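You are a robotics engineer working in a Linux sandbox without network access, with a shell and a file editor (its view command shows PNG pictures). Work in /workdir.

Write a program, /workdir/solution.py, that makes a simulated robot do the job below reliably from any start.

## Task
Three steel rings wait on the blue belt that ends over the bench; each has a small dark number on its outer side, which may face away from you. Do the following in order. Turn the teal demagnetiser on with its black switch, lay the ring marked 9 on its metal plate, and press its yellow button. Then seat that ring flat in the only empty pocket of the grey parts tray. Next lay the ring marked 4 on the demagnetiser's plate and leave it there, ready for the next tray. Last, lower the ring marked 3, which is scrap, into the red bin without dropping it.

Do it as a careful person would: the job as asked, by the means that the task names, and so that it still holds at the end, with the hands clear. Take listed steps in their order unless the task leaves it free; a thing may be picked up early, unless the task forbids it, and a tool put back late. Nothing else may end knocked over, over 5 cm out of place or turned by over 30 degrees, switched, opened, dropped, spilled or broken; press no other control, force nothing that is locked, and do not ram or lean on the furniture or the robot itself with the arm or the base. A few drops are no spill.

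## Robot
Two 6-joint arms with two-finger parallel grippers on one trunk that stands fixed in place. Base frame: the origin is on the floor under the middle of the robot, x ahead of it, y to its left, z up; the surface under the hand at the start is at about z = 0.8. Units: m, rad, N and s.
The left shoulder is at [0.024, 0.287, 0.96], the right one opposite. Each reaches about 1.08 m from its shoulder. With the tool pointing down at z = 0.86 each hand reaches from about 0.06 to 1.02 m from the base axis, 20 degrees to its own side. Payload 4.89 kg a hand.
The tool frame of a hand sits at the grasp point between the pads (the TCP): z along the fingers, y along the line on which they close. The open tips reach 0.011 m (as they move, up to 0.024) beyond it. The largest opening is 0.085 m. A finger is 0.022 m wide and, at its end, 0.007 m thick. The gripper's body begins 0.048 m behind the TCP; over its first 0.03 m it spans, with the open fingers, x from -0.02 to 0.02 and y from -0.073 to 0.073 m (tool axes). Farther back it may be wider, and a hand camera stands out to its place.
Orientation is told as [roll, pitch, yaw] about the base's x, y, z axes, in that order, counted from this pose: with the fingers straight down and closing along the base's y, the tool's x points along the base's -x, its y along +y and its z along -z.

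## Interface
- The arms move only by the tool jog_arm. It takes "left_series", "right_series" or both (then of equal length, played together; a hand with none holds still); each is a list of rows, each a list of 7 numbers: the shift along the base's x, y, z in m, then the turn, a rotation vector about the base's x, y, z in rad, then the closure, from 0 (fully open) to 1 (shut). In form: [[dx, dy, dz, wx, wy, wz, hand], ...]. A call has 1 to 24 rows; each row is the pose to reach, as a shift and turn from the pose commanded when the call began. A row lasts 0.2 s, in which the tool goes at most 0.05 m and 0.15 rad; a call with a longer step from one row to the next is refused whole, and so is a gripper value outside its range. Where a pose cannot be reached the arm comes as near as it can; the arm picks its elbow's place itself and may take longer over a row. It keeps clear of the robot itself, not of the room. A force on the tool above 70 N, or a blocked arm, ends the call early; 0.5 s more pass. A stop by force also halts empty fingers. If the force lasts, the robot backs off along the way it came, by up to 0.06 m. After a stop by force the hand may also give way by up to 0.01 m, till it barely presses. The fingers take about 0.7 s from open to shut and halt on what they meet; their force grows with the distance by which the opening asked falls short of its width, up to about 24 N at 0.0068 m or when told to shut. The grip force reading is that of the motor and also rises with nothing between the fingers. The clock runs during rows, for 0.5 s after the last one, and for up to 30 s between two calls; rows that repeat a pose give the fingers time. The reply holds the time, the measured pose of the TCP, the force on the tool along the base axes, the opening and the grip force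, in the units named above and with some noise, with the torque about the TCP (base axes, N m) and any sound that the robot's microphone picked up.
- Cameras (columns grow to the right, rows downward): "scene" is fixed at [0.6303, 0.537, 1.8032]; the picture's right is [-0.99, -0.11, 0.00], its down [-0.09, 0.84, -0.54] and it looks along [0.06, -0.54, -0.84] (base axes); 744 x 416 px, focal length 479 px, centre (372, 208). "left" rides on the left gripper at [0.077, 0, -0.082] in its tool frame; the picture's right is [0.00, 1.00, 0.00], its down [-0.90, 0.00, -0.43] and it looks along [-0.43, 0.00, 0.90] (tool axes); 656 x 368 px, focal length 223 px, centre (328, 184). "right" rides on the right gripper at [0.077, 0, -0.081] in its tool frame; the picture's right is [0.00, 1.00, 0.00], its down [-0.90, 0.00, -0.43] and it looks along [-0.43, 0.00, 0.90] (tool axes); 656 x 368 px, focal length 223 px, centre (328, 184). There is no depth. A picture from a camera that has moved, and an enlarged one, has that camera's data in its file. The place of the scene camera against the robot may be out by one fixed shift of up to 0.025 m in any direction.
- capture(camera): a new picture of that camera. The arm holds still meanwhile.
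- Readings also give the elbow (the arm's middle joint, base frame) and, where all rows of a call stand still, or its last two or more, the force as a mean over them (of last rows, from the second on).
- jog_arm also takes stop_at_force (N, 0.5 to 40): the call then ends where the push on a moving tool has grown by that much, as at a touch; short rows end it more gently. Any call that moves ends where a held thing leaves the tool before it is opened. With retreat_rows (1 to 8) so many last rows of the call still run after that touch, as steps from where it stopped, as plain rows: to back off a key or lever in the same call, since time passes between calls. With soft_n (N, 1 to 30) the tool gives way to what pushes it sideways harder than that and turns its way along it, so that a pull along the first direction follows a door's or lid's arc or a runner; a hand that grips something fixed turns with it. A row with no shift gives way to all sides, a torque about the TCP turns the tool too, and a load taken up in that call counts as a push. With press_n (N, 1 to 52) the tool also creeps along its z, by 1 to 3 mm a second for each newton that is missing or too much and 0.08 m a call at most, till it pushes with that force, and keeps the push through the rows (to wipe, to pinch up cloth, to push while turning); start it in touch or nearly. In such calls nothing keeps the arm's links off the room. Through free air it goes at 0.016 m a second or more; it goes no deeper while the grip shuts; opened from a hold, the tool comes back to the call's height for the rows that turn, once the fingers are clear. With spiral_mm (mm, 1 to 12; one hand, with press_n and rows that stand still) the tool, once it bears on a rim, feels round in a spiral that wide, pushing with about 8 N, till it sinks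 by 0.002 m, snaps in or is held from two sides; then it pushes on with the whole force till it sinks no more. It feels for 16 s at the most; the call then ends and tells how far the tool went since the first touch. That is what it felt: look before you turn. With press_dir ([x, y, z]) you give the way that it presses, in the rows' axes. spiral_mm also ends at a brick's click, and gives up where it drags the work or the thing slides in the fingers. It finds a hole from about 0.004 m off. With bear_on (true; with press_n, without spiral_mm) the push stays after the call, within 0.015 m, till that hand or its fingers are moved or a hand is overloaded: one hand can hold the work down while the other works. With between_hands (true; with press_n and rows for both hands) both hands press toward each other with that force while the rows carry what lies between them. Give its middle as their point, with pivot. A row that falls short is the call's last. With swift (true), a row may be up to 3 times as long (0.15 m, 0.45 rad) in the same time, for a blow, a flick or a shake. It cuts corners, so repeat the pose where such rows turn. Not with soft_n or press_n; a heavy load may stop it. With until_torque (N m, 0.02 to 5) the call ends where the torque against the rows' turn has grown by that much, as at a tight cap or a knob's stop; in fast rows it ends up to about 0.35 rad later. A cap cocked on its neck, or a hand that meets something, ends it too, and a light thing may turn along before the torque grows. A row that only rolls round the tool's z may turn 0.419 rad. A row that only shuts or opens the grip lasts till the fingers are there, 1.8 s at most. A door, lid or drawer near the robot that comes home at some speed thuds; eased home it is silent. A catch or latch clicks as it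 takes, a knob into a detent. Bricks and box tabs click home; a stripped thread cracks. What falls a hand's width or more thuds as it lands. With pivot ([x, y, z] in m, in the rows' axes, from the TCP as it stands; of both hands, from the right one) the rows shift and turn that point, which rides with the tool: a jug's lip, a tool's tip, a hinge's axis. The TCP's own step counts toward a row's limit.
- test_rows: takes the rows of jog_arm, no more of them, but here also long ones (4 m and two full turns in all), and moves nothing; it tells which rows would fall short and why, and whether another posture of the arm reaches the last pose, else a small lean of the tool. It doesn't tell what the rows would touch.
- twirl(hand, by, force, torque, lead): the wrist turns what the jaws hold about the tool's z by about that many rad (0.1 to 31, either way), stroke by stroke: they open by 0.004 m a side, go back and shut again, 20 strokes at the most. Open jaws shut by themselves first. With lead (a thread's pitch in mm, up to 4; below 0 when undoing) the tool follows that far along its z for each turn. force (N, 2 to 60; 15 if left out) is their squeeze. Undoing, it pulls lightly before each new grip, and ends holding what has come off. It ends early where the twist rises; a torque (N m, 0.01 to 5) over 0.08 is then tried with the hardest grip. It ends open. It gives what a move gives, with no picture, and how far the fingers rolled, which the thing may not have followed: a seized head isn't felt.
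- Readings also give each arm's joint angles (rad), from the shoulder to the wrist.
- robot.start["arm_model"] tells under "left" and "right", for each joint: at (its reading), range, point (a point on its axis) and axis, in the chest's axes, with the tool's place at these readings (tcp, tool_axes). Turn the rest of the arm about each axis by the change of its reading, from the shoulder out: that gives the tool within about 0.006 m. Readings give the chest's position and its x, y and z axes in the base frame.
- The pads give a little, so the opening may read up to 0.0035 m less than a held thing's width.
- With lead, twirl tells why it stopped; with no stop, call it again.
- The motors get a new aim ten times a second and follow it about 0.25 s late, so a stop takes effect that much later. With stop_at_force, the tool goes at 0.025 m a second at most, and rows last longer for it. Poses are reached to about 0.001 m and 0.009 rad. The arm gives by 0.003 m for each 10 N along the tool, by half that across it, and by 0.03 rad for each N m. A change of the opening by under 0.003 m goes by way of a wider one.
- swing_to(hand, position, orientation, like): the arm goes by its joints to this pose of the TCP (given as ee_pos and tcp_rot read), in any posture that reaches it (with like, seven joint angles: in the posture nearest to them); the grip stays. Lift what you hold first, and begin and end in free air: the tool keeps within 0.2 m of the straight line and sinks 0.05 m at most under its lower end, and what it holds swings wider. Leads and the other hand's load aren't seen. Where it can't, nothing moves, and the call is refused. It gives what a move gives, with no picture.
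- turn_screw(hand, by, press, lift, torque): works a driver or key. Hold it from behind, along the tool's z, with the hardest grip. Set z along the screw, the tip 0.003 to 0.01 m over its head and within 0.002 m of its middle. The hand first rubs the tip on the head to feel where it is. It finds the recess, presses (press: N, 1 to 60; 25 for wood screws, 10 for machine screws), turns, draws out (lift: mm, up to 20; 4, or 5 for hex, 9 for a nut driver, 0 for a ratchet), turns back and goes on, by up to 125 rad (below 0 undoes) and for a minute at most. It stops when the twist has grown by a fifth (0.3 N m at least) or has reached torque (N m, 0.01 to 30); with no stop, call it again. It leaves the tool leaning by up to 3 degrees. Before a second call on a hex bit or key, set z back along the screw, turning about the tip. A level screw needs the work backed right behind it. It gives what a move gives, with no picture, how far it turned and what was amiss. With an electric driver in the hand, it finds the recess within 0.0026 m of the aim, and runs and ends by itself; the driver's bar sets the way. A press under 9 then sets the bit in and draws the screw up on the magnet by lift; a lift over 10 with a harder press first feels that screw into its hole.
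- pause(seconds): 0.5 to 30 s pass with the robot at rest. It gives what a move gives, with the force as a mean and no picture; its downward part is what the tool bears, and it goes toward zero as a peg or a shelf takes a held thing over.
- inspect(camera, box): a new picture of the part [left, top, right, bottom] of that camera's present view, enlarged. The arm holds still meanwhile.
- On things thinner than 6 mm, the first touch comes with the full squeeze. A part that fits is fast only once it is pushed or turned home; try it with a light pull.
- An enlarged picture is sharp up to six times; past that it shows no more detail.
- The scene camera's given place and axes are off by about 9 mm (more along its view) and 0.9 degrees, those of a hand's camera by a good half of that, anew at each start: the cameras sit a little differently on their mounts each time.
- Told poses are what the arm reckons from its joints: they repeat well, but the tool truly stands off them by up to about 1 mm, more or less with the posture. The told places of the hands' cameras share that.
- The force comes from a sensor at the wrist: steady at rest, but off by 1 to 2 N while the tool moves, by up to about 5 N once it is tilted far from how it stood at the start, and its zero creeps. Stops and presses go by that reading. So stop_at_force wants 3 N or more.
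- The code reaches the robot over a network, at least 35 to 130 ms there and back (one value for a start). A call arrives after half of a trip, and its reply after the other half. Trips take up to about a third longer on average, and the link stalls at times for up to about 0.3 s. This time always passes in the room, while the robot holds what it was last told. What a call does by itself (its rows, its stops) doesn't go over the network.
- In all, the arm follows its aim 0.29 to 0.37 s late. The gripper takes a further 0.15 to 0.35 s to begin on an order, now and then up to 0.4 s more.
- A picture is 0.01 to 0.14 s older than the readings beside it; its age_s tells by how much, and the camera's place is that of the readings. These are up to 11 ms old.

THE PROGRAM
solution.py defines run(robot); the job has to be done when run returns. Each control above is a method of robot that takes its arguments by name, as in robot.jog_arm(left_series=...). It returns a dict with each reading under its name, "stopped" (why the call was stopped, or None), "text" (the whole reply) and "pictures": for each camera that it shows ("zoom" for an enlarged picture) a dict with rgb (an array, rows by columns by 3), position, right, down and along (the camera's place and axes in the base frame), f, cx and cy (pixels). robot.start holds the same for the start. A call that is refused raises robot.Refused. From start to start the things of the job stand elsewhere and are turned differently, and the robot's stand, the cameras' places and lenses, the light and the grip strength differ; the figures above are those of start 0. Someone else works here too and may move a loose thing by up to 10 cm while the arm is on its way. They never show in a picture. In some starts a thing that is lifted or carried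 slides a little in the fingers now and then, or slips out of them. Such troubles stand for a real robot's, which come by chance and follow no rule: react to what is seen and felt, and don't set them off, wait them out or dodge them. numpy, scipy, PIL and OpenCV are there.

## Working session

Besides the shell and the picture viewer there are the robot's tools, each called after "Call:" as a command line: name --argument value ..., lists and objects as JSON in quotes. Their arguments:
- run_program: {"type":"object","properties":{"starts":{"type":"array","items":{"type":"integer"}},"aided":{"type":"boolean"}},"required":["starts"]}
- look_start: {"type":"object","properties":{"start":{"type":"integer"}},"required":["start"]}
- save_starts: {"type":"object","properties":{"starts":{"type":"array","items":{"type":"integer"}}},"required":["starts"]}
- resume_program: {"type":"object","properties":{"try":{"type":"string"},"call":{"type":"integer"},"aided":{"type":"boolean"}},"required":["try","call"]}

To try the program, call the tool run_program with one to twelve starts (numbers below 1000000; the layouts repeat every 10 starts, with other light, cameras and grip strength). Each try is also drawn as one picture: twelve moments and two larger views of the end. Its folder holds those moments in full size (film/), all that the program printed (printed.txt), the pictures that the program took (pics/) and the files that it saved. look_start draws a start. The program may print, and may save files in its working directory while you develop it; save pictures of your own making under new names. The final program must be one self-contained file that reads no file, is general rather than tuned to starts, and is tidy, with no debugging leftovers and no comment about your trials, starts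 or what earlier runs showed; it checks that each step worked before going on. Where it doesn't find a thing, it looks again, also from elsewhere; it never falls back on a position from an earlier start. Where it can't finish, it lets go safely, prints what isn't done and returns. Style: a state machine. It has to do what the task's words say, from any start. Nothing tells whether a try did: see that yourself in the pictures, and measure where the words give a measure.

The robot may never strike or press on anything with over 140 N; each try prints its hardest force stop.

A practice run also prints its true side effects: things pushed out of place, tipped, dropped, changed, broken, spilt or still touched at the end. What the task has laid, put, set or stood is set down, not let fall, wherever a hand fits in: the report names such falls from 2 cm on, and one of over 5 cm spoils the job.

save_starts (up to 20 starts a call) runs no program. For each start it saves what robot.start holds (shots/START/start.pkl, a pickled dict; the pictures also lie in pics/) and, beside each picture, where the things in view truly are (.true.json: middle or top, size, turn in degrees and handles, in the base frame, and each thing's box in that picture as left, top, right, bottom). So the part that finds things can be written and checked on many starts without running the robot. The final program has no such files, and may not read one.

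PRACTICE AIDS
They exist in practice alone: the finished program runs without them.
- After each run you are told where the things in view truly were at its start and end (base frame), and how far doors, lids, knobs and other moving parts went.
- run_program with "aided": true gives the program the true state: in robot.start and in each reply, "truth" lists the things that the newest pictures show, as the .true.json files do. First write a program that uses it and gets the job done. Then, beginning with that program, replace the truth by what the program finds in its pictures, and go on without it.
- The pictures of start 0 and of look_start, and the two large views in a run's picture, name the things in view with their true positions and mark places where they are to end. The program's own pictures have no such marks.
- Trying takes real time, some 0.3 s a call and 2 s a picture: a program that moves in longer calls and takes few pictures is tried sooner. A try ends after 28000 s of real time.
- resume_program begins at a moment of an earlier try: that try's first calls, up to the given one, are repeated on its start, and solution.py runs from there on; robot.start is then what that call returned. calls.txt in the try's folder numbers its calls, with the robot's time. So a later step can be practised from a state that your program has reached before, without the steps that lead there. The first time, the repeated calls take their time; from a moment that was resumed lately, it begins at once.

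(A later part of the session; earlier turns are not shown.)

```bash
cd /workdir && cat src/10_head.py src/20_view.py src/30_ring.py
```

```text
"""Demagnetise ring 9 and seat it in the tray, lay ring 4 on the plate, scrap ring 3.

A hand pose is [x, y, z, heading, lean]: heading is the way that the hand's camera side
faces, and lean tips the fingers that way about the (always level) closing line.
"""
import itertools
from dataclasses import dataclass, field

import cv2
import numpy as np
from scipy import ndimage, optimize
from scipy.spatial.transform import Rotation

rad = np.radians
UP = np.array([0.0, 0.0, 1.0])

# Nominal heights of the work place; the cameras and the touch refine them.
BENCH_Z = 0.80
BELT_Z = BENCH_Z + 0.080
POCKET_Z = BENCH_Z + 0.005
CASE_Z = BENCH_Z + 0.047
PLATE_Z = BENCH_Z + 0.050
CARRY_Z = BENCH_Z + 0.175

# Shapes of the things.
RING_R, RING_H = 0.040, 0.026
HOLE_R, HOLE_CIRCLE = 0.0022, 0.0341
HOLE_ANGLES = rad([-30.0, 30.0, 90.0, 150.0, 210.0])
HOLES = HOLE_CIRCLE * np.c_[np.cos(HOLE_ANGLES), np.sin(HOLE_ANGLES), np.zeros(5)]
POCKET_PITCH = 0.093
BIN_SIZE = np.array([0.235, 0.150, 0.125])

# The gripper.
MAX_OPENING = 0.085
CAMERA_IN_TOOL = np.array([0.077, 0.0, -0.082])
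CAMERA_AXES_IN_TOOL = np.array([[0.0, -0.903, -0.429], [1.0, 0.0, 0.0], [0.0, -0.429, 0.903]])


class Trouble(Exception):
    """A step did not work out; it may be tried again."""


def turn(vector):
    return Rotation.from_rotvec(vector).as_matrix()


def unit(angle):
    return np.array([np.cos(angle), np.sin(angle), 0.0])


def bearing(vector):
    return float(np.arctan2(vector[1], vector[0]))


def wrap(angle, period=2 * np.pi):
    return (angle + period / 2) % period - period / 2


def gap(a, b):
    """Level distance between two places."""
    return float(np.hypot(a[0] - b[0], a[1] - b[1]))


def fit_similarity(model, seen):
    """The complex factor and shift that map the model's points best onto the seen ones."""
    centred = model - model.mean()
    factor = np.vdot(centred, seen) / np.vdot(centred, centred)
    return factor, seen.mean() - factor * model.mean()


def make_pose(place, heading, lean=0.0):
    return np.array([place[0], place[1], place[2], heading, lean], float)


def raised(pose, z):
    return np.array([pose[0], pose[1], z, pose[3], pose[4]])


def tool_axes(pose):
    ahead, c, s = unit(pose[3]), np.cos(pose[4]), np.sin(pose[4])
    x, z = c * ahead + s * UP, s * ahead - c * UP
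    return np.column_stack([x, np.cross(z, x), z])


# ---------------------------------------------------------------- pictures

@dataclass
class View:
    """A picture with its pinhole camera; the columns of axes are right, down and along."""
    rgb: np.ndarray
    position: np.ndarray
    axes: np.ndarray
    f: float
    centre: np.ndarray

    @classmethod
    def of(cls, picture):
        axes = np.column_stack([picture[k] for k in ("right", "down", "along")]).astype(float)
        u, _, vt = np.linalg.svd(axes)
        return cls(np.asarray(picture["rgb"], np.uint8), np.array(picture["position"], float), u @ vt,
                   float(picture["f"]), np.array([picture["cx"], picture["cy"]], float) - 0.5)

    def remounted(self, mount):
        """The same picture with the camera shifted and turned on its mount."""
        return View(self.rgb, self.position + self.axes @ mount[:3], self.axes @ turn(mount[3:]),
                    self.f, self.centre)

    @property
    def size(self):
        return np.array(self.rgb.shape[1::-1])

    def local(self, points):
        return (np.asarray(points, float) - self.position) @ self.axes

    def project(self, points):
        local = self.local(points)
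        return self.centre + self.f * local[..., :2] / np.maximum(local[..., 2:], 1e-3)

    def on_level(self, pixels, z):
        pixels = np.asarray(pixels, float)
        rays = np.concatenate([(pixels - self.centre) / self.f, np.ones_like(pixels[..., :1])], -1)
        rays = rays @ self.axes.T
        return self.position + rays * (z - self.position[2]) / np.minimum(rays[..., 2:], -1e-3)

    def shows(self, points, margin=0):
        pixels = self.project(points)
        return np.all((pixels >= margin) & (pixels <= self.size - 1 - margin), axis=-1)

    def grey(self):
        return self.rgb.astype(np.float32).mean(axis=2)

    def sample(self, image, points):
        """Values of an image of this view at a 2D array of points; zero outside the frame."""
        pixels = np.clip(self.project(points), -10, 5000).astype(np.float32)
        return cv2.remap(image, pixels[..., 0], pixels[..., 1], cv2.INTER_LINEAR)


class Plan:
    """A level grid on which pictures are redrawn as seen from straight above."""

    def __init__(self, low, high, z, step):
        self.low, self.z, self.step = np.array(low[:2], float), z, step
        x, y = np.meshgrid(np.arange(low[0], high[0], step), np.arange(low[1], high[1], step))
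        self.points = np.stack([x, y, np.full_like(x, z)], -1)

    @classmethod
    def around(cls, place, half, step):
        return cls(place[:2] - half, place[:2] + half, place[2], step)

    def place(self, cell):
        """The place of a (column, row) cell."""
        return np.append(self.low + np.asarray(cell, float) * self.step, self.z)


def disc(radius):
    size = 2 * int(round(radius)) + 1
    return cv2.getStructuringElement(cv2.MORPH_ELLIPSE, (size, size))


def hue_mask(rgb, low, high, saturation, value=30):
    """Pixels with a hue from low up to high degrees, once the picture's colour cast is taken out."""
    smooth = cv2.GaussianBlur(rgb.astype(np.float32), (0, 0), 0.7)
    some = smooth[::4, ::4].reshape(-1, 3)
    greys = some[(np.ptp(some, axis=1) < 0.22 * some.max(axis=1)) & (some.max(axis=1) > 70)]
    if len(greys) > 0.1 * len(some):
        smooth /= np.median(greys / greys.mean(axis=1, keepdims=True), axis=0)
    hue, strength, brightness = cv2.split(cv2.cvtColor(smooth, cv2.COLOR_RGB2HSV))
    within = (hue - low) % 360 <= (high - low) % 360
    return (within & (strength >= saturation) & (brightness >= value)).astype(np.uint8)


def blobs(mask):
    """The connected parts of a mask as arrays of (column, row) cells, the largest first."""
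    labels, _ = ndimage.label(mask)
    parts = []
    for number, window in enumerate(ndimage.find_objects(labels), 1):
        cells = np.argwhere(labels[window] == number)[:, ::-1] + (window[1].start, window[0].start)
        parts.append(cells.astype(np.float32))
    return sorted(parts, key=len, reverse=True)


# ---------------------------------------------------------------- rings

@dataclass
class Sighting:
    """A ring's pose: the middle of its top face and its axes, z being that face's normal."""
    top: np.ndarray
    axes: np.ndarray

    @property
    def middle(self):
        return self.top - self.axes[:, 2] * RING_H / 2

    @property
    def yaw(self):
        return bearing(self.axes[:, 0])

    @property
    def tilt(self):
        return float(np.arccos(np.clip(self.axes[2, 2], -1, 1)))

    def pitch(self, heading):
        """How far the face's normal is tipped toward this heading."""
        return float(np.arctan2(self.axes[:, 2] @ unit(heading), self.axes[2, 2]))

    def points(self, local):
        return self.top + local @ self.axes.T

    def wall(self, angles, depth, radius=RING_R):
        """Points at these angles round the ring, so far under its top face."""
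        angles, depth, radius = np.broadcast_arrays(angles, depth, radius)
        return self.points(np.stack([radius * np.cos(angles), radius * np.sin(angles), -depth], -1))


def dark_spots(view, plan):
    """Places on the plan that look like the black holes in a ring's top face."""
    grey = view.grey()
    scale = view.f * plan.step / max(view.local(plan.points.mean(axis=(0, 1)))[2], 0.05)
    if scale > 1.5:
        grey = cv2.GaussianBlur(grey, (0, 0), 0.4 * scale)
    flat = cv2.GaussianBlur(view.sample(grey, plan.points), (0, 0), 0.0006 / plan.step)
    reach = 1.5 * HOLE_R / plan.step
    round_about = np.sort([np.roll(flat, (round(reach * np.sin(a)), round(reach * np.cos(a))), (0, 1))
                           for a in np.arange(8) * np.pi / 4], axis=0)
    contrast = (round_about[1] - flat) / (round_about[1] + 12)
    contrast = cv2.GaussianBlur(np.maximum(contrast, 0), (0, 0), 0.0007 / plan.step)
    peaks = np.argwhere((contrast > 0.16) & (contrast == cv2.dilate(contrast, disc(0.004 / plan.step))))
    peaks = peaks[np.argsort(-contrast[tuple(peaks.T)])[:400]]
    return plan.points[tuple(peaks.T)]


def hole_patterns(spots):
    """Rough ring poses on which four or five of the spots fall, the best first."""
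    spots_2d = spots[:, 0] + 1j * spots[:, 1]
    model = HOLES[:, 0] + 1j * HOLES[:, 1]
    spacing = np.abs(spots_2d[:, None] - spots_2d) / HOLE_CIRCLE
    first, second = np.nonzero((spacing > 0.8) & (spacing < 1.25))
    found = []
    for k in range(4):
        twist = (spots_2d[second] - spots_2d[first]) / (model[k + 1] - model[k])
        expected = spots_2d[first, None] + twist[:, None] * (model - model[k])
        misses = np.abs(expected[..., None] - spots_2d)
        for nearest, miss in zip(misses.argmin(axis=2), misses.min(axis=2)):
            hit = miss < 0.0045
            if hit.sum() >= 4:
                found.append((np.minimum(miss, 0.008).sum(), np.nonzero(hit)[0], spots[nearest[hit]]))
    return [(which, places) for _, which, places in sorted(found, key=lambda item: item[0])]


def fit_holes(view, which, pixels, guess, stiffness):
    """The pose that puts these holes on these pixels; stiffness holds its tilt near the guess."""
    def pose(v):
        return Sighting(guess.top + v[:3], guess.axes @ turn(v[3:]))

    metres = view.local(guess.top)[2] / view.f

    def misses(v):
        miss = (view.project(pose(v).points(HOLES[which])) - pixels).ravel() * metres
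        return np.append(miss, stiffness * v[3:5]) * 1000

    fit = optimize.least_squares(misses, np.zeros(6), method="lm")
    return pose(fit.x), float(np.abs(fit.fun[:-2]).max()) / 1000


def centre_holes(view, grey, ring):
    """Which holes show plainly near where this pose has them, and their exact pixels."""
    span = np.linspace(-0.004, 0.004, 33)
    patch = np.stack([*np.meshgrid(span, span), np.zeros((33, 33))], -1)
    radius = np.linalg.norm(patch, axis=-1)
    which, pixels = [], []
    for k, hole in enumerate(HOLES):
        points = ring.points(hole + patch)
        if not view.shows(points[::32, ::32]).all():
            continue
        values = view.sample(grey, points)
        core = np.percentile(values[radius < 0.002], 20)
        rim = np.percentile(values[(radius > 0.0028) & (radius < 0.0038)], 35)
        if rim - core < 0.25 * (rim + 12):
            continue
        weight = np.clip((rim - values) / (rim - core) * 2.5 - 1.0, 0, 1) * (radius < 0.0034)
        if 0.4 < weight.sum() * (span[1] - span[0]) ** 2 / (np.pi * HOLE_R ** 2) < 1.5:
            which.append(k)
            pixels.append(view.project(np.tensordot(weight, points, 2) / weight.sum()))
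    return which, np.array(pixels)


def outline_share(view, grey, ring):
    """The share of the top face's outer edge that shows as an edge in the picture."""
    angles = np.linspace(0, 2 * np.pi, 72, endpoint=False)[:, None]
    points = ring.wall(angles, 0.0005, RING_R + np.linspace(-0.002, 0.002, 9))
    values = view.sample(grey, points)[view.shows(points).all(axis=1)]
    if len(values) < 36:
        return 0.0
    return float(np.mean(np.ptp(values, axis=1) > 0.12 * (values.max(axis=1) + 30)))


def roughness(view, grey, ring):
    """How much the shade varies from point to point round the top face, between its holes."""
    angles = rad(np.arange(0.0, 360.0, 3.0))
    points = ring.wall(angles[np.abs(wrap(angles[:, None] - HOLE_ANGLES)).min(axis=1) > rad(7)], 0.0, 0.0365)
    return float(np.abs(np.diff(np.log(view.sample(grey, points[view.shows(points)][None]) + 12))).mean())


def settle_ring(view, grey, ring):
    """Sharpen a rough pose on the holes; None if no ring is there."""
    pixel = view.local(ring.top)[2] / view.f
    stiffness = 0.002 if pixel < 0.0005 else 0.02
    for _ in range(3):
        which, pixels = centre_holes(view, grey, ring)
        if len(which) < 4:
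            return None
        ring, miss = fit_holes(view, which, pixels, ring, stiffness)
    if miss > 0.0003 + 0.4 * pixel or outline_share(view, grey, ring) < 0.7 or roughness(view, grey, ring) > 0.12:
        return None
    # Of the six places on the hole circle, one has no hole; with four holes that must be made sure.
    blank = view.sample(grey, ring.wall(rad([[-90.0, -98.0, -82.0]]), 0.0, HOLE_CIRCLE))[0]
    return None if blank[0] < 0.5 * blank[1:].min() else ring


def find_rings(view, plan):
    """All rings in the picture whose top face is near the plan's level."""
    spots = dark_spots(view, plan)
    if len(spots) < 4:
        return []
    grey, rings = view.grey(), []
    for which, places in hole_patterns(spots)[:80]:
        model = HOLES[which, 0] + 1j * HOLES[which, 1]
        twist, middle = fit_similarity(model, places[:, 0] + 1j * places[:, 1])
        rough = Sighting(np.array([middle.real, middle.imag, plan.z]), turn(UP * np.angle(twist)))
        if any(gap(view.on_level(view.project(ring.top), plan.z), rough.top) < 0.03 for ring in rings):
            continue
        rough, miss = fit_holes(view, which, view.project(places), rough, 0.004)
        ring = settle_ring(view, grey, rough) if miss < 0.002 else None
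        if ring is not None:
            rings.append(ring)
    return rings


def fit_mount(tracks):
    """A hand camera's error on its mount, from level rings that it saw from several poses.

    Each track lists (view, sighting) of one ring, both by the camera's told place.
    Gives the error and the typical misfit that remains.
    """
    def misses(mount):
        out = []
        for track in tracks:
            tops = []
            for view, ring in track:
                true = view.remounted(mount)
                tops.append(true.position + true.axes @ view.local(ring.top))
                out.append((true.axes @ view.axes.T @ ring.axes[:, 2])[:2] / rad(1.0))
            out.append((tops - np.mean(tops, axis=0)).ravel() / 0.0004)
        return np.concatenate(out + [mount[:3] / 0.005, mount[3:] / rad(0.5)])

    fit = optimize.least_squares(misses, np.zeros(6), x_scale=0.005, loss="soft_l1")
    return fit.x, float(np.sqrt(np.mean(fit.fun ** 2)))
```

```bash
cd /workdir && cat src/60_job.py
```

```text
# ---------------------------------------------------------------- the job

# Corners of the open gripper in the tool frame, from the fingertips back to the camera and the wrist.
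GRIPPER_CORNERS = np.array([
    (x, side * y, z) for side in (-1, 1) for x, y, z in [
        (-0.011, 0.043, 0.012), (0.011, 0.043, 0.012), (0.0, 0.043, 0.012), (-0.011, 0.050, 0.012),
        (0.011, 0.050, 0.012), (-0.008, 0.056, 0.005), (0.008, 0.056, 0.005), (-0.011, 0.043, -0.010),
        (-0.011, 0.057, -0.010), (-0.012, 0.058, -0.025), (-0.018, 0.076, -0.033), (0.018, 0.076, -0.033),
        (-0.02, 0.0, -0.048), (-0.018, 0.072, -0.090), (-0.055, 0.015, -0.085), (0.092, 0.016, -0.085),
        (0.104, 0.016, -0.109), (-0.04, 0.02, -0.15), (-0.045, 0.03, -0.22)]])
ALL_HEADINGS = rad(np.arange(0.0, 360.0, 5.0))
ALL_LEANS = rad([0, 10, 20, 30, 40, 45, 50, 55, 60])
BIN_LEAN = rad(13)
BIN_SHIFT = 0.019
HOVER = 0.055
CLEAR_Z = BENCH_Z + 0.125
SURE_DIGIT = 0.76


@dataclass(eq=False)
class Ring:
    """One of the three rings of the job."""
    seen: Sighting
    number: int = None
    likeness: dict = field(default_factory=lambda: dict.fromkeys(STROKES, 0.0))
    searched: np.ndarray = field(default_factory=lambda: np.zeros(len(SECTORS), bool))
    hindered: list = field(default_factory=list)
    lost: bool = False

    def __str__(self):
        return "an unread ring" if self.number is None else f"ring {self.number}"

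    def grip(self, depth, heading, lean):
        """The pose that holds it so far under its top face, with this lean against its axis."""
        pitch = self.seen.pitch(heading) if self.seen.tilt > rad(3) else 0.0
        return make_pose(self.seen.top - depth * self.seen.axes[:, 2], heading, lean - pitch)


@dataclass
class Seat:
    """Where a ring's foot is to rest, and how the hand may stand as it sets it there."""
    name: str
    foot: np.ndarray
    headings: np.ndarray
    leans: np.ndarray
    depth: float = 0.005
    shift: float = 0.0
    entry: float = 0.012
    reach: float = 0.02
    wrist_z: float = EASY_WRIST_Z
    recheck: callable = None

    def spot(self, heading):
        return self.foot + self.shift * unit(heading)

    def bears(self, ring):
        """Whether a sighted ring lies flat on this seat."""
        height = ring.top[2] - RING_H - self.foot[2]
        return gap(ring.top, self.foot) < self.reach and ring.tilt < rad(4) and abs(height) < 0.005


@dataclass
class Transfer:
    hand: Hand
    pick_heading: float
    lean: float
    seat: Seat
    seat_heading: float


class Job:
    """A state machine: each state does one step, checks it and names the next."""

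    def __init__(self, robot):
        self.robot = robot
        self.left, self.right = Hand(robot, "left"), Hand(robot, "right")
        self.belt = self.demagnetiser = self.tray = self.bin = None
        self.rings = []
        self.holder = self.magnetic_figures = None
        self.undone = ["switch the demagnetiser on", "lay ring 9 on the plate", "press the yellow button",
                       "seat ring 9 in the tray", "lay ring 4 on the plate", "lower ring 3 into the bin"]

    # ---- the states

    def run(self):
        state, failures = self.find_equipment, 0
        while state is not None:
            try:
                state, failures = state(), 0
            except Exception as trouble:
                failures += 1
                print(f"{state.__name__}: {trouble}")
                self.let_go()
                if failures >= 8:
                    break
        for hand in (self.left, self.right):
            self.attempt(self.park, hand)
        print("Not done: " + "; ".join(self.undone) if self.undone else "The job is done.")

    def find_equipment(self):
        self.use(self.left)
        self.locate_tray(self.left)
        if not self.left.calibrated:
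            middle = np.mean([ring.top for ring in self.tray.rings], axis=0)
            self.calibrate(self.left, min(self.tray.rings, key=lambda ring: gap(ring.top, middle)))
            self.locate_tray(self.left)
        self.locate_demagnetiser()
        return self.switch_on

    def switch_on(self):
        self.use(self.left)
        pointing = self.read_switch()
        if not self.is_on(pointing):
            self.turn_switch(pointing)
            if not self.is_on(self.read_switch()):
                raise Trouble("the switch does not point to ON")
        self.tick("switch the demagnetiser on")
        return self.find_belt_rings

    def find_belt_rings(self):
        self.use(self.right)
        self.locate_belt_rings()
        if not self.right.calibrated:
            self.calibrate(self.right, self.rings[0].seen)
            self.locate_belt_rings()
        self.locate_bin(self.right)
        return self.read_numbers

    def read_numbers(self):
        self.use(self.right)
        for ring in self.rings:
            if ring.lost:
                self.search(ring)
        while not self.assign_numbers():
            pose = self.best_reading_pose()
            if pose is None:
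                self.turn_unread_ring()
                raise Trouble("two numbers were out of sight, so a ring was turned round")
            self.right.travel(pose)
            self.read_from_here()
        return self.lay_first_ring

    def lay_first_ring(self):
        self.deliver(self.ring(9), self.plate_seat)
        self.tick("lay ring 9 on the plate")
        return self.pulse

    def pulse(self):
        self.use(self.left)
        if not self.rests_on(self.ring(9), self.plate_seat(), self.left):
            return self.lay_first_ring
        figures = self.read_display()
        if self.magnetic_figures is None:
            self.magnetic_figures = figures
        self.press_button()
        figures = self.read_display()
        if not self.rests_on(self.ring(9), self.plate_seat(), self.left):
            return self.lay_first_ring
        if same_figures(self.magnetic_figures, figures):
            raise Trouble("the display shows the same field as before the press")
        self.tick("press the yellow button")
        return self.seat_first_ring

    def seat_first_ring(self):
        self.deliver(self.ring(9), self.pocket_seat)
        self.tick("seat ring 9 in the tray")
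        return self.lay_second_ring

    def lay_second_ring(self):
        self.deliver(self.ring(4), self.plate_seat)
        self.tick("lay ring 4 on the plate")
        return self.scrap_third_ring

    def scrap_third_ring(self):
        self.use(self.right)
        self.locate_bin(self.right)
        self.deliver(self.ring(3), self.bin_seat)
        self.tick("lower ring 3 into the bin")
        return self.check_all

    def check_all(self):
        self.use(self.left)
        if not self.rests_on(self.ring(4), self.plate_seat(), self.left):
            self.deliver(self.ring(4), self.plate_seat)
        return None

    def tick(self, step):
        if step in self.undone:
            self.undone.remove(step)
        print(f"Done: {step}.")

    def ring(self, number):
        return next(ring for ring in self.rings if ring.number == number)

    # ---- sharing the room, and stopping safely

    def park(self, hand):
        side = 1 if hand is self.left else -1
        home = make_pose((0.5, side * 0.42, BENCH_Z + 0.36), np.pi)
        if gap(hand.pose, home) > 0.02:
            hand.travel(home, 0.048)

    def use(self, hand):
        self.park(self.left if hand is self.right else self.right)

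    def attempt(self, action, *arguments):
        try:
            action(*arguments)
        except Exception as trouble:
            print(f"{action.__name__}: {trouble}")

    def let_go(self):
        """After trouble: put down what is held, open both hands and lift them clear."""
        if self.holder is not None:
            self.attempt(self.put_aside, *self.holder)
        for hand in (self.left, self.right):
            self.attempt(self.clear, hand)
        self.holder = None

    def clear(self, hand):
        if hand.closure > 0:
            hand.set_opening(MAX_OPENING)
        if hand.pose[2] < CARRY_Z - 0.005:
            hand.line(raised(hand.pose, CARRY_Z), 0.02)

    def put_aside(self, hand, ring):
        """Set a held ring down on the belt or where it was taken from, at the last by touch alone."""
        ring.lost = True
        origin = Seat("its old place", ring.seen.top - RING_H * UP, ALL_HEADINGS, ALL_LEANS, wrist_z=LEAST_WRIST_Z)
        over = hand.pose
        for seat in [*self.belt_seats(ring)[:2], origin]:
            options = self.drops(hand, ring, seat, hand.pose[4]) if self.grips_ring(hand) else []
            if options:
                over = make_pose(np.append(seat.foot[:2], CARRY_Z), min(options)[1], hand.pose[4])
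                self.attempt(self.set_down, hand, ring, seat, over[3])
        if self.holder is not None:
            if hand.closure > 0 and hand.read("opening") > 0.004:
                self.attempt(hand.travel, over, 0.03)
                hand.line(raised(hand.pose, BENCH_Z), 0.003, stop_at_force=4)
            ring.seen = Sighting(np.append(hand.pose[:2], BELT_Z), np.eye(3))

    # ---- finding things

    def lookouts(self, hand, near):
        """Go through poses that look down on a place and then round about it, a picture at each."""
        outward = bearing(near[:2] - hand.chain.base[:2])
        spreads = [(0, 0), (0, 0), (-1, 0), (1, 0), (0, -1), (0, 1)]
        for k, (along, aside) in enumerate(spreads):
            target = near + 0.13 * (along * unit(0) + aside * unit(np.pi / 2))
            headings = (np.pi, np.pi / 2, outward + 0.5) if k != 1 else (np.pi / 2, outward + 0.5)
            for back, heading in itertools.product((0.0, 0.08, 0.16), headings):
                place = target - back * unit(outward) + 0.01 * unit(heading)
                pose = make_pose((place[0], place[1], max(near[2] + 0.2, CARRY_Z + 0.04)), heading)
                if hand.can_go(pose):
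                    hand.travel(pose, 0.048 if self.holder is None else 0.03)
                    yield hand.look()
                    break

    def rough_place(self, colour, z, least_area):
        """Where the largest patch of a colour is, by any camera; the hands go looking if need be."""
        def views():
            yield View.of(self.robot.capture(camera="scene")["pictures"]["scene"])
            yield self.left.look()
            yield self.right.look()
            for hand in (self.right, self.left) if self.holder is None else ():
                self.use(hand)
                yield from self.lookouts(hand, np.array([0.55, 0.5 * hand.chain.base[1], BENCH_Z + 0.15]))

        for view in views():
            place = coloured_patch(view, colour, z, least_area)
            if place is not None:
                return place
        raise Trouble(f"nothing {colour.__name__} is to be seen")

    def locate_demagnetiser(self):
        near = self.rough_place(teal, CASE_Z, 0.008)
        self.use(self.left)
        for view in self.lookouts(self.left, near):
            self.demagnetiser = find_demagnetiser(view, near)
            if self.demagnetiser is not None:
                return
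        raise Trouble("the demagnetiser's plate and controls were not made out")

    def rings_in(self, hand, view, near, half):
        """The rings round a place in a picture, and in an enlarged one of that place."""
        plan = Plan.around(near, half, 0.0007)
        close = hand.zoom(near, min(half, 0.16))
        rings = find_rings(close, plan) if close is not None else []
        return rings + [ring for ring in find_rings(view, plan) if all(gap(ring.top, o.top) > 0.03 for o in rings)]

    def locate_tray(self, hand):
        """The tray, known by its five rings; at first it is sought on the bench before the hand."""
        near = np.append(hand.pose[:2] + (0.07, 0.0), POCKET_Z + RING_H)
        if self.tray is not None:
            near = np.mean([ring.top for ring in self.tray.rings] + [self.tray.pocket + RING_H * UP], axis=0)
        for _ in range(2):
            rings = []
            for view in self.lookouts(hand, near):
                fresh = [ring for ring in self.rings_in(hand, view, near, 0.3) if abs(ring.top[2] - near[2]) < 0.015]
                rings = fresh + [old for old in rings if all(gap(old.top, new.top) > 0.06 for new in fresh)]
                tray = find_tray(rings[:9])
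                if tray is not None:
                    self.tray = tray
                    return
            if rings:
                near = np.mean([ring.top for ring in rings], axis=0)
        raise Trouble("no tray with one empty pocket was found")

    def locate_belt_rings(self):
        hand = self.right
        if self.belt is None:
            near = np.array([0.65, 0.65 * hand.chain.base[1], BELT_Z + 0.08])
            views = itertools.chain([hand.look()], self.lookouts(hand, near))
            self.belt = next(filter(None, map(find_belt, views)), None)
            if self.belt is None:
                raise Trouble("the blue belt was not found")
        found = []
        for k, along in enumerate((0.28, 0.38, 0.12, 0.28)):
            pose = make_pose(self.belt.place(along, -0.03, 0.2), self.belt.heading + np.pi / 2)
            if not hand.can_go(pose):
                continue
            hand.travel(pose, 0.048)
            view = hand.look()
            if k == 0:
                self.belt = find_belt(view) or self.belt
            ends = np.array([self.belt.place(a, side) for a in (0.0, 0.85) for side in (-0.07, 0.07)])
            plan = Plan(ends.min(axis=0), ends.max(axis=0), BELT_Z + RING_H, 0.0007)
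            tiles = [self.belt.place(along + d, 0, RING_H) for d in (-0.2, 0, 0.2, 0.35)] if k else []
            for picture in itertools.chain([view], filter(None, (hand.zoom(tile, 0.12) for tile in tiles))):
                fresh = [ring for ring in find_rings(picture, plan) if self.belt.carries(ring)]
                found = fresh + [old for old in found if all(gap(old.top, new.top) > 0.06 for new in fresh)]
                if len(found) >= 3:
                    found.sort(key=lambda ring: self.belt.local(ring.top)[0])
                    self.rings = [Ring(ring) for ring in found[:3]]
                    return
        raise Trouble(f"only {len(found)} rings were found on the belt")

    def hidden_pixels(self, hand, view):
        """The part of a hand's picture that its fingers and a held ring cover."""
        columns, rows = np.meshgrid(np.arange(view.size[0]), np.arange(view.size[1]))
        hidden = behind_fingers(view, np.stack([columns, rows], -1)).astype(np.uint8)
        if self.holder is not None:
            held = Sighting(hand.pose[:3] + 0.008 * UP, np.eye(3))
            outline = view.project(held.wall(SECTORS[:, None], np.array([0.0, RING_H + 0.008]), RING_R + 0.006))
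            cv2.fillConvexPoly(hidden, cv2.convexHull(outline.reshape(-1, 2).astype(np.int32)), 1)
        return hidden > 0

    def locate_bin(self, hand):
< truncated lines 349-462 >
...      ring.likeness = scores

    def turn_unread_ring(self):
        """Set an unread ring down on a clear stretch of the belt with its hidden side turned out."""
        for ring in sorted(self.rings, key=lambda ring: gap(ring.seen.top, self.right.chain.base)):
            own = Seat("the belt", ring.seen.top - RING_H * UP, ALL_HEADINGS, ALL_LEANS, wrist_z=LEAST_WRIST_Z)
            for seat in [*self.belt_seats(ring), own] if ring.number is None else []:
                transfer = self.plan(ring, seat, wanted_turn=rad(130))
                if transfer is not None:
                    ring.searched[:] = False
                    return self.carry_out(ring, transfer)

    # ---- the demagnetiser's controls

    def read_switch(self):
        """Look straight down on the switch; gives the way that it points."""
        hand, case = self.left, self.demagnetiser
        for heading in case.off_bearing + np.pi + rad([0, -70, 70, -110, 110]):
            place = case.switch - CAMERA_IN_TOOL[0] * unit(heading)
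            pose = make_pose((place[0], place[1], CARRY_Z), heading)
            if not hand.can_go(pose):
                continue
            hand.travel(pose)
            view = hand.zoom(case.switch + 0.02 * UP, 0.045)
            foot = find_knob(view, case.switch, 0.04, 0.00025) if view is not None else None
            pointing = switch_bearing(view, foot) if foot is not None else None
            if pointing is not None:
                case.switch = foot
                return pointing
        raise Trouble("the switch's pointer was not made out")

    def is_on(self, pointing):
        return abs(wrap(pointing - self.demagnetiser.off_bearing - Demagnetiser.throw)) < rad(12)

    def turn_switch(self, pointing):
        hand, foot = self.left, self.demagnetiser.switch
        grip = hand.chain.unwound(make_pose(foot + (Demagnetiser.handle_height + 0.009) * UP, pointing + np.pi))
        hand.travel(raised(grip, grip[2] + 0.03))
        hand.set_opening(0.028)
        if hand.line(grip, 0.004, stop_at_force=5):
            raise Trouble("the fingers met something above the switch")
        hand.set_opening(0.0)
        if not 0.003 < hand.read("opening") < 0.014:
            raise Trouble("the switch's handle is not between the fingers")
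        angle = wrap(self.demagnetiser.off_bearing + Demagnetiser.throw + rad(-3) - pointing)
        hand.line(hand.pose + [0, 0, 0, angle, 0], 0.02, until_torque=0.6)
        hand.set_opening(0.028)
        hand.move(raised(hand.pose, grip[2] + 0.04), 0.02)
        hand.set_opening(MAX_OPENING)

    def read_display(self):
        """Look at the gauss display from over the button, always from the same pose."""
        hand, case = self.left, self.demagnetiser
        hand.travel(make_pose(np.append(case.button[:2], CARRY_Z), case.off_bearing + np.pi))
        view = hand.zoom(case.display, 0.04)
        if view is None:
            raise Trouble("the display is out of sight")
        return display_figures(view, case)

    def press_button(self):
        hand, case = self.left, self.demagnetiser
        view = hand.zoom(case.button + 0.02 * UP, 0.04)
        foot = find_button(view, case.button) if view is not None else None
        if foot is None:
            raise Trouble("the yellow button was not seen")
        touching = make_pose(foot + (Demagnetiser.button_height + 0.024) * UP, case.off_bearing + np.pi)
        hand.set_opening(0.0)
        hand.move(raised(touching, touching[2] + 0.006), 0.03)
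        hand.line(raised(touching, touching[2] - 0.012), 0.001, stop_at_force=12)
        hand.move(raised(touching, touching[2] + 0.03), 0.02)
        hand.set_opening(MAX_OPENING)
        self.robot.pause(seconds=4.0)

    # ---- planning a transfer

    def plate_seat(self):
        return Seat("the plate", self.demagnetiser.plate, ALL_HEADINGS, ALL_LEANS)

    def pocket_seat(self):
        """The fingers go into two corners of the pocket, with the camera over one of its neighbours."""
        diagonals = [heading for heading in self.tray.heading + rad([45, 135, 225, 315])
                     if any((ring.top - self.tray.pocket) @ unit(heading) > 0.03 for ring in self.tray.rings)]
        return Seat("the pocket", self.tray.pocket, diagonals, rad([0, 8, 15]),
                    depth=0.0005, entry=0.035, reach=0.008, recheck=self.recheck_pocket)

    def bin_seat(self):
        """The jaws lie along the bin; the lean lifts the camera over its rim."""
        across = self.bin.heading + rad([90, -90])
        return Seat("the bin", self.bin.foot + Bin.floor_height * UP, across, np.array([BIN_LEAN]),
                    depth=0.002, shift=BIN_SHIFT, entry=BIN_SIZE[2] + 0.01, reach=0.1, recheck=self.recheck_bin)

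    def belt_seats(self, ring):
        """Clear places on the belt's near part, the clearest first."""
        def room(place):
            return min([0.17] + [gap(place, other.seen.top) for other in self.rings if other is not ring])

        places = [self.belt.place(along) for along in (0.16, 0.2, 0.12, 0.24, 0.28, 0.09, 0.32)]
        return [Seat("the belt", place, ALL_HEADINGS, ALL_LEANS, wrist_z=LEAST_WRIST_Z)
                for place in sorted(places, key=room, reverse=True) if room(place) > 0.1]

    def clearance(self, pose, ring):
        """How near the open gripper comes at this pose to the things that are known."""
        blocks = self.belt.blocks() + self.demagnetiser.blocks()
        if self.bin is not None and not self.bin.holds(pose[:3]):
            blocks.append(self.bin.block())
        others = [other.seen for other in self.rings if other is not ring] + self.tray.rings
        blocks += [Block(other.top, 0.0, (0, 0), RING_R) for other in others]
        corners = pose[:3] + GRIPPER_CORNERS @ tool_axes(pose).T
        return min(block.distance(corners).min() for block in blocks)

    def stances(self, hand, ring, poses, least_wrist_z):
        """(cost, heading) of those of the poses in which the hand can hold the ring."""
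        options = []
        for pose in map(hand.chain.unwound, poses):
            roll = abs(pose[3] - hand.chain.azimuth(pose) - np.pi)
            clearance = self.clearance(pose, ring)
            if roll > rad(168) or clearance < -0.002:
                continue
            bend, _ = hand.chain.posture(raised(pose, max(CARRY_Z, pose[2] + HOVER)))
            wrist_z = hand.chain.posture(pose)[1] if bend > LEAST_BEND else 0.0
            if wrist_z > least_wrist_z:
                shortfalls = np.maximum([0.006 - clearance, EASY_BEND - bend, EASY_WRIST_Z - wrist_z], 0)
                options.append((shortfalls @ [1000, 10, 200], pose[3]))
        return options

    def picks(self, hand, ring, depth, lean):
        """The jaws close along a level diameter, and not where they met something before."""
        headings = [h for h in ALL_HEADINGS if abs(ring.seen.pitch(h + np.pi / 2)) < rad(6)
                    and all(abs(wrap(h - bad, np.pi)) > rad(17) for bad in ring.hindered)]
        return self.stances(hand, ring, [ring.grip(depth, h, lean) for h in headings], LEAST_WRIST_Z)

    def drops(self, hand, ring, seat, lean):
        poses = [make_pose(seat.spot(h) + (RING_H - seat.depth) * UP, h, lean) for h in seat.headings]
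        return self.stances(hand, ring, poses, seat.wrist_z)

    def plan(self, ring, seat, wanted_turn=None):
        """The hand, lean and headings that take a ring to a seat in one go, or None."""
        best = None
        for lean, hand in itertools.product(seat.leans, (self.left, self.right)):
            farthest = max(gap(ring.seen.top, hand.chain.base), gap(seat.foot, hand.chain.base))
            if farthest > 0.91 + 0.25 * np.sin(lean + ring.seen.tilt):
                continue
            if best is not None and best[0] < 3 * lean:
                break
            drops = self.drops(hand, ring, seat, lean)
            picks = self.picks(hand, ring, seat.depth, lean) if drops else []
            for (pick_cost, pick), (drop_cost, drop) in itertools.product(picks, drops):
                turning = abs(drop - pick)
                cost = pick_cost + drop_cost + 3 * lean + 0.1 * abs(pick - hand.pose[3])
                cost += 0.3 * turning if wanted_turn is None else 2 * abs(turning - wanted_turn)
                if best is None or cost < best[0]:
                    best = cost, Transfer(hand, pick, lean, seat, drop)

    # ---- moving a ring

    def deliver(self, ring, seat_now):
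        """Bring a ring to a seat; by way of the belt's near part if no one grip serves for both ends."""
        if ring.lost:
            self.search(ring)
        if seat_now().bears(ring.seen):
            return
        transfer = self.plan(ring, seat_now())
        if transfer is None:
            first = next(filter(None, (self.plan(ring, seat) for seat in self.belt_seats(ring))), None)
            if first is not None:
                self.carry_out(ring, first)
                transfer = self.plan(ring, seat_now())
        if transfer is None:
            ring.hindered, ring.lost = [], True
            raise Trouble(f"no grip takes {ring} to {seat_now().name}")
        self.carry_out(ring, transfer)

    def carry_out(self, ring, transfer):
        self.use(transfer.hand)
        self.pick_up(ring, transfer)
        self.set_down(transfer.hand, ring, transfer.seat, transfer.seat_heading)

    def grips_ring(self, hand):
        return hand.closure > 0 and abs(hand.read("opening") - 2 * RING_R + 0.001) < 0.004

    def confirm(self, hand, ring, within):
        """Look at a ring once more; if it has gone from its place, it has to be sought."""
        found = self.sight(hand, ring.seen.top, within)
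        if found is None:
            ring.lost = True
            raise Trouble(f"{ring} is not where it was")
        ring.seen = found[1]

    def pick_up(self, ring, transfer):
        hand = transfer.hand

        def grip(height=0.0):
            pose = ring.grip(transfer.seat.depth, transfer.pick_heading, transfer.lean)
            return raised(pose, pose[2] + height)

        hover = max(HOVER, CLEAR_Z - grip()[2])
        hand.travel(grip(hover), 0.048)
        for height, within in ((0.027, 0.012), (0.0, 0.004)):
            self.confirm(hand, ring, within)
            hand.move(raised(grip(), hand.pose[2]), 0.02)
            if hand.line(grip(height), 0.004, stop_at_force=5):
                hand.line(grip(hover), 0.02)
                self.confirm(hand, ring, 0.003)
                ring.hindered.append(transfer.pick_heading)
                raise Trouble(f"the hand met something beside {ring}")
        self.confirm(hand, ring, 0.003)
        hand.set_opening(0.0)
        self.holder = hand, ring
        if not self.grips_ring(hand):
            raise Trouble(f"{ring} is not between the fingers")
        hand.move(raised(hand.pose, max(CARRY_Z, hand.pose[2] + HOVER)), 0.015)

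    def holding_pose(self, hand, spot, heading):
        """The pose that puts the held ring's foot level on a spot, by how it now lies in the fingers."""
        found = self.sight(hand, hand.pose[:3] + 0.003 * UP, 0.03) if self.grips_ring(hand) else None
        if found is None:
            raise Trouble("the ring no longer sits well in the fingers")
        held, axes = found[1], hand.axes
        top, normal = axes.T @ (held.top - hand.pose[:3]), axes.T @ held.axes[:, 2]
        pose = make_pose(spot, heading, np.arctan2(normal[0], -normal[2]))
        pose[:3] += RING_H * UP - tool_axes(pose) @ (top * [1, 0, 1])
        return pose

    def set_down(self, hand, ring, seat, heading):
        steady = False
        for _ in range(4):
            goal = self.holding_pose(hand, seat.spot(heading), heading)
            hand.travel(raised(goal, goal[2] + seat.entry + 0.035), 0.03)
            moved = seat.recheck(hand) if seat.recheck and not steady else None
            if moved is None:
                break
            steady, seat = gap(moved.foot, seat.foot) < 0.003, moved
            options = self.drops(hand, ring, seat, goal[4])
            if not options:
                raise Trouble(f"{seat.name} now needs another grip")
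            heading = min(options, key=lambda option: option[0] + abs(option[1] - heading))[1]
        else:
            raise Trouble(f"{seat.name} does not stay in its place")
        goal = self.holding_pose(hand, seat.spot(heading), heading)
        hand.move(raised(goal, goal[2] + seat.entry), 0.015)
        stopped = seat.entry > 0.02 and hand.line(raised(goal, goal[2] + 0.008), 0.005, stop_at_force=5)
        stopped = stopped or hand.line(raised(goal, goal[2] - 0.008), 0.0015, stop_at_force=5)
        height = hand.pose[2] - goal[2]
        if not stopped or height > 0.004 or not self.grips_ring(hand):
            hand.line(raised(goal, goal[2] + seat.entry + 0.02), 0.015)
            raise Trouble(f"{ring} did not come to rest on {seat.name} ({1000 * height:.0f} mm off)")
        hand.set_opening(MAX_OPENING)
        self.holder = None
        ring.seen = Sighting(seat.spot(heading) + RING_H * UP, ring.seen.axes)
        ring.lost, ring.hindered = False, []
        hand.move(raised(hand.pose, goal[2] + 0.03), 0.01)
        hand.move(raised(hand.pose, goal[2] + max(HOVER, seat.entry)), 0.02)
        self.confirm(hand, ring, 0.02)
        if not seat.bears(ring.seen):
            raise Trouble(f"{ring} does not lie flat on {seat.name}")

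    def recheck_pocket(self, hand):
        """The tray is loose: gives its pocket anew if the rings in it are not where they were, else None."""
        level = self.tray.pocket + RING_H * UP
        seen = [s for s in find_rings(hand.look(), Plan.around(level, 0.2, 0.0007)) if abs(s.top[2] - level[2]) < 0.012]
        if any(min(gap(s.top, known.top) for known in self.tray.rings) < 0.003 for s in seen):
            return None
        self.locate_tray(hand)
        return self.pocket_seat()

    def recheck_bin(self, hand):
        """The bin is loose: gives its seat anew if it is not where it was, else None."""
        view = hand.look()
        found = find_bin(view, self.bin.foot, self.hidden_pixels(hand, view))
        if found is not None and gap(found.foot, self.bin.foot) < 0.005 and abs(
                wrap(found.heading - self.bin.heading, np.pi)) < rad(3):
            return None
        self.locate_bin(hand)
        return self.bin_seat()

    def rests_on(self, ring, seat, hand):
        """Look whether a ring still lies on its seat."""
        view = hand.camera_at(hand.pose)
        outline = ring.seen.wall(SECTORS, 0.0)
        if not past_fingers(view, outline).all() or view.local(ring.seen.top)[2] > 0.3:
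            next(self.lookouts(hand, ring.seen.top), None)
        found = self.sight(hand, ring.seen.top)
        ring.lost = found is None
        ring.seen = found[1] if found else ring.seen
        return not ring.lost and seat.bears(ring.seen)


def run(robot):
    Job(robot).run()
```

```bash
cd /workdir && sed -n 345,470p src/60_job.py
```

```text
            cv2.fillConvexPoly(hidden, cv2.convexHull(outline.reshape(-1, 2).astype(np.int32)), 1)
        return hidden > 0

    def locate_bin(self, hand):
        for _ in range(2):
            near = self.bin.foot if self.bin is not None else self.rough_place(red, BENCH_Z + 0.07, 0.012)
            if self.holder is None:
                self.use(hand)
            for view in self.lookouts(hand, np.append(near[:2], BENCH_Z + BIN_SIZE[2])):
                found = find_bin(view, near, self.hidden_pixels(hand, view))
                if found is not None and view.shows(found.panels()).mean() > 0.7:
                    self.bin = found
                    return
            self.bin = None
        raise Trouble("the red bin was not made out")

    def sight(self, hand, top, within=0.02, half=0.055):
        """The ring near a place, from an enlarged picture: (view, sighting), or None."""
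        view = hand.zoom(top, half)
        if view is not None:
            for ring in find_rings(view, Plan.around(top, half + 0.01, 0.0007)):
                if np.linalg.norm(ring.top - top) < within:
                    return view, ring
        return None

    def calibrate(self, hand, ring):
        """Learn how the camera sits on its mount, by looking at one ring from several sides."""
        hand.mount, track = np.zeros(6), []
        azimuth = hand.chain.azimuth(ring.top)
        for heading, height, lean in ((200, 0.15, 0), (200, 0.065, 0), (115, 0.065, 0), (30, 0.065, 0),
                                      (30, 0.065, 30)):
            pose = make_pose(ring.top + height * UP, azimuth + rad(heading), rad(lean))
            if track and hand.chain.follows([hand.pose, hand.chain.unwound(pose)], hand.joints):
                hand.move(pose, 0.048)
            elif hand.can_go(pose):
                hand.travel(pose, 0.048)
            track += filter(None, [self.sight(hand, ring.top, 0.03, 0.065)])
        mount, misfit = fit_mount([track]) if len(track) >= 4 else (None, np.inf)
        if misfit > 0.9:
            raise Trouble(f"the {hand.side} camera's views of a ring do not agree")
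        hand.mount, hand.calibrated = mount, True

    def search(self, ring):
        """Find a ring that is not where it was: it is the nearest one that is no other known ring."""
        near = ring.seen.top
        hands = sorted((self.left, self.right), key=lambda hand: gap(near, hand.chain.base))
        others = [other for other in self.rings if other is not ring]
        known = [other.seen for other in others] + self.tray.rings
        for hand in hands:
            self.use(hand)
            for view in self.lookouts(hand, near):
                level = np.append(near[:2], (BENCH_Z + BELT_Z) / 2 + RING_H)
                seen = self.rings_in(hand, view, level, 0.3)
                strangers = [s for s in seen if all(gap(s.top, k.top) > 0.02 for k in known)]
                for stranger in sorted(strangers, key=lambda s: gap(s.top, near)):
                    closer = self.sight(hand, stranger.top, 0.03)
                    if closer is not None:
                        ring.seen, ring.lost, ring.hindered = closer[1], False, []
                        return
        raise Trouble(f"{ring} was not found again")

    # ---- reading the numbers

    def assign_numbers(self):
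        """Give the rings their numbers once two are read beyond doubt; the third follows."""
        read = {}
        for ring in self.rings:
            (second, _), (score, digit) = sorted((v, k) for k, v in ring.likeness.items())[-2:]
            ring.number = digit if score > SURE_DIGIT and score > second + 0.12 else None
            if ring.number is not None:
                read.setdefault(digit, []).append(ring)
        for doubles in (group for group in read.values() if len(group) > 1):
            for ring in doubles:
                ring.number, ring.likeness = None, dict.fromkeys(STROKES, 0.0)
                ring.searched[:] = False
        missing = set(STROKES) - {ring.number for ring in self.rings}
        if len(missing) == 1:
            self.ring(None).number = missing.pop()
        return not missing

    def fresh_sectors(self, view, ring):
        others = [other.seen for other in self.rings if other is not ring]
        return legible_sectors(view, ring.seen, others) & ~ring.searched

    def best_reading_pose(self):
        """The pose that shows the most unsearched wall for the least travel, or None."""
        hand, here, options = self.right, self.right.pose, []
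        unread = [ring for ring in self.rings if ring.number is None]
        for ring, around, distance, askew in itertools.product(
                unread, rad(np.arange(0, 360, 30)), (0.13, 0.17, 0.22), rad([-80, -50, 0, 50, 80])):
            heading = around + askew
            place = ring.seen.top + distance * unit(around) - CAMERA_IN_TOOL[0] * unit(heading)
            pose = hand.chain.unwound(make_pose((place[0], place[1], CARRY_Z), heading))
            if self.belt.local(pose)[1] > -0.13:
                view = hand.camera_at(pose)
                gain = sum(np.count_nonzero(self.fresh_sectors(view, other)) for other in unread)
                if gain >= 2:
                    options.append((-gain / (1 + stride(here, pose)), len(options), pose))
        return next((pose for _, _, pose in sorted(options) if hand.can_go(pose)), None)

    def read_from_here(self):
        hand = self.right
        for ring in self.rings:
            fresh = self.fresh_sectors(hand.camera_at(hand.pose), ring)
            if ring.number is not None or not fresh.any():
                continue
            found = self.sight(hand, ring.seen.top)
            if found is None:
                before = ring.seen
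                self.search(ring)
                if gap(before.top, ring.seen.top) < 0.005:
                    ring.searched |= fresh
                return
            view, ring.seen = found
            ring.searched |= fresh
            scores = digit_likeness(view, ring.seen)
            if max(scores.values()) > max(ring.likeness.values()):
                ring.likeness = scores

    def turn_unread_ring(self):
        """Set an unread ring down on a clear stretch of the belt with its hidden side turned out."""
        for ring in sorted(self.rings, key=lambda ring: gap(ring.seen.top, self.right.chain.base)):
            own = Seat("the belt", ring.seen.top - RING_H * UP, ALL_HEADINGS, ALL_LEANS, wrist_z=LEAST_WRIST_Z)
            for seat in [*self.belt_seats(ring), own] if ring.number is None else []:
                transfer = self.plan(ring, seat, wanted_turn=rad(130))
                if transfer is not None:
```

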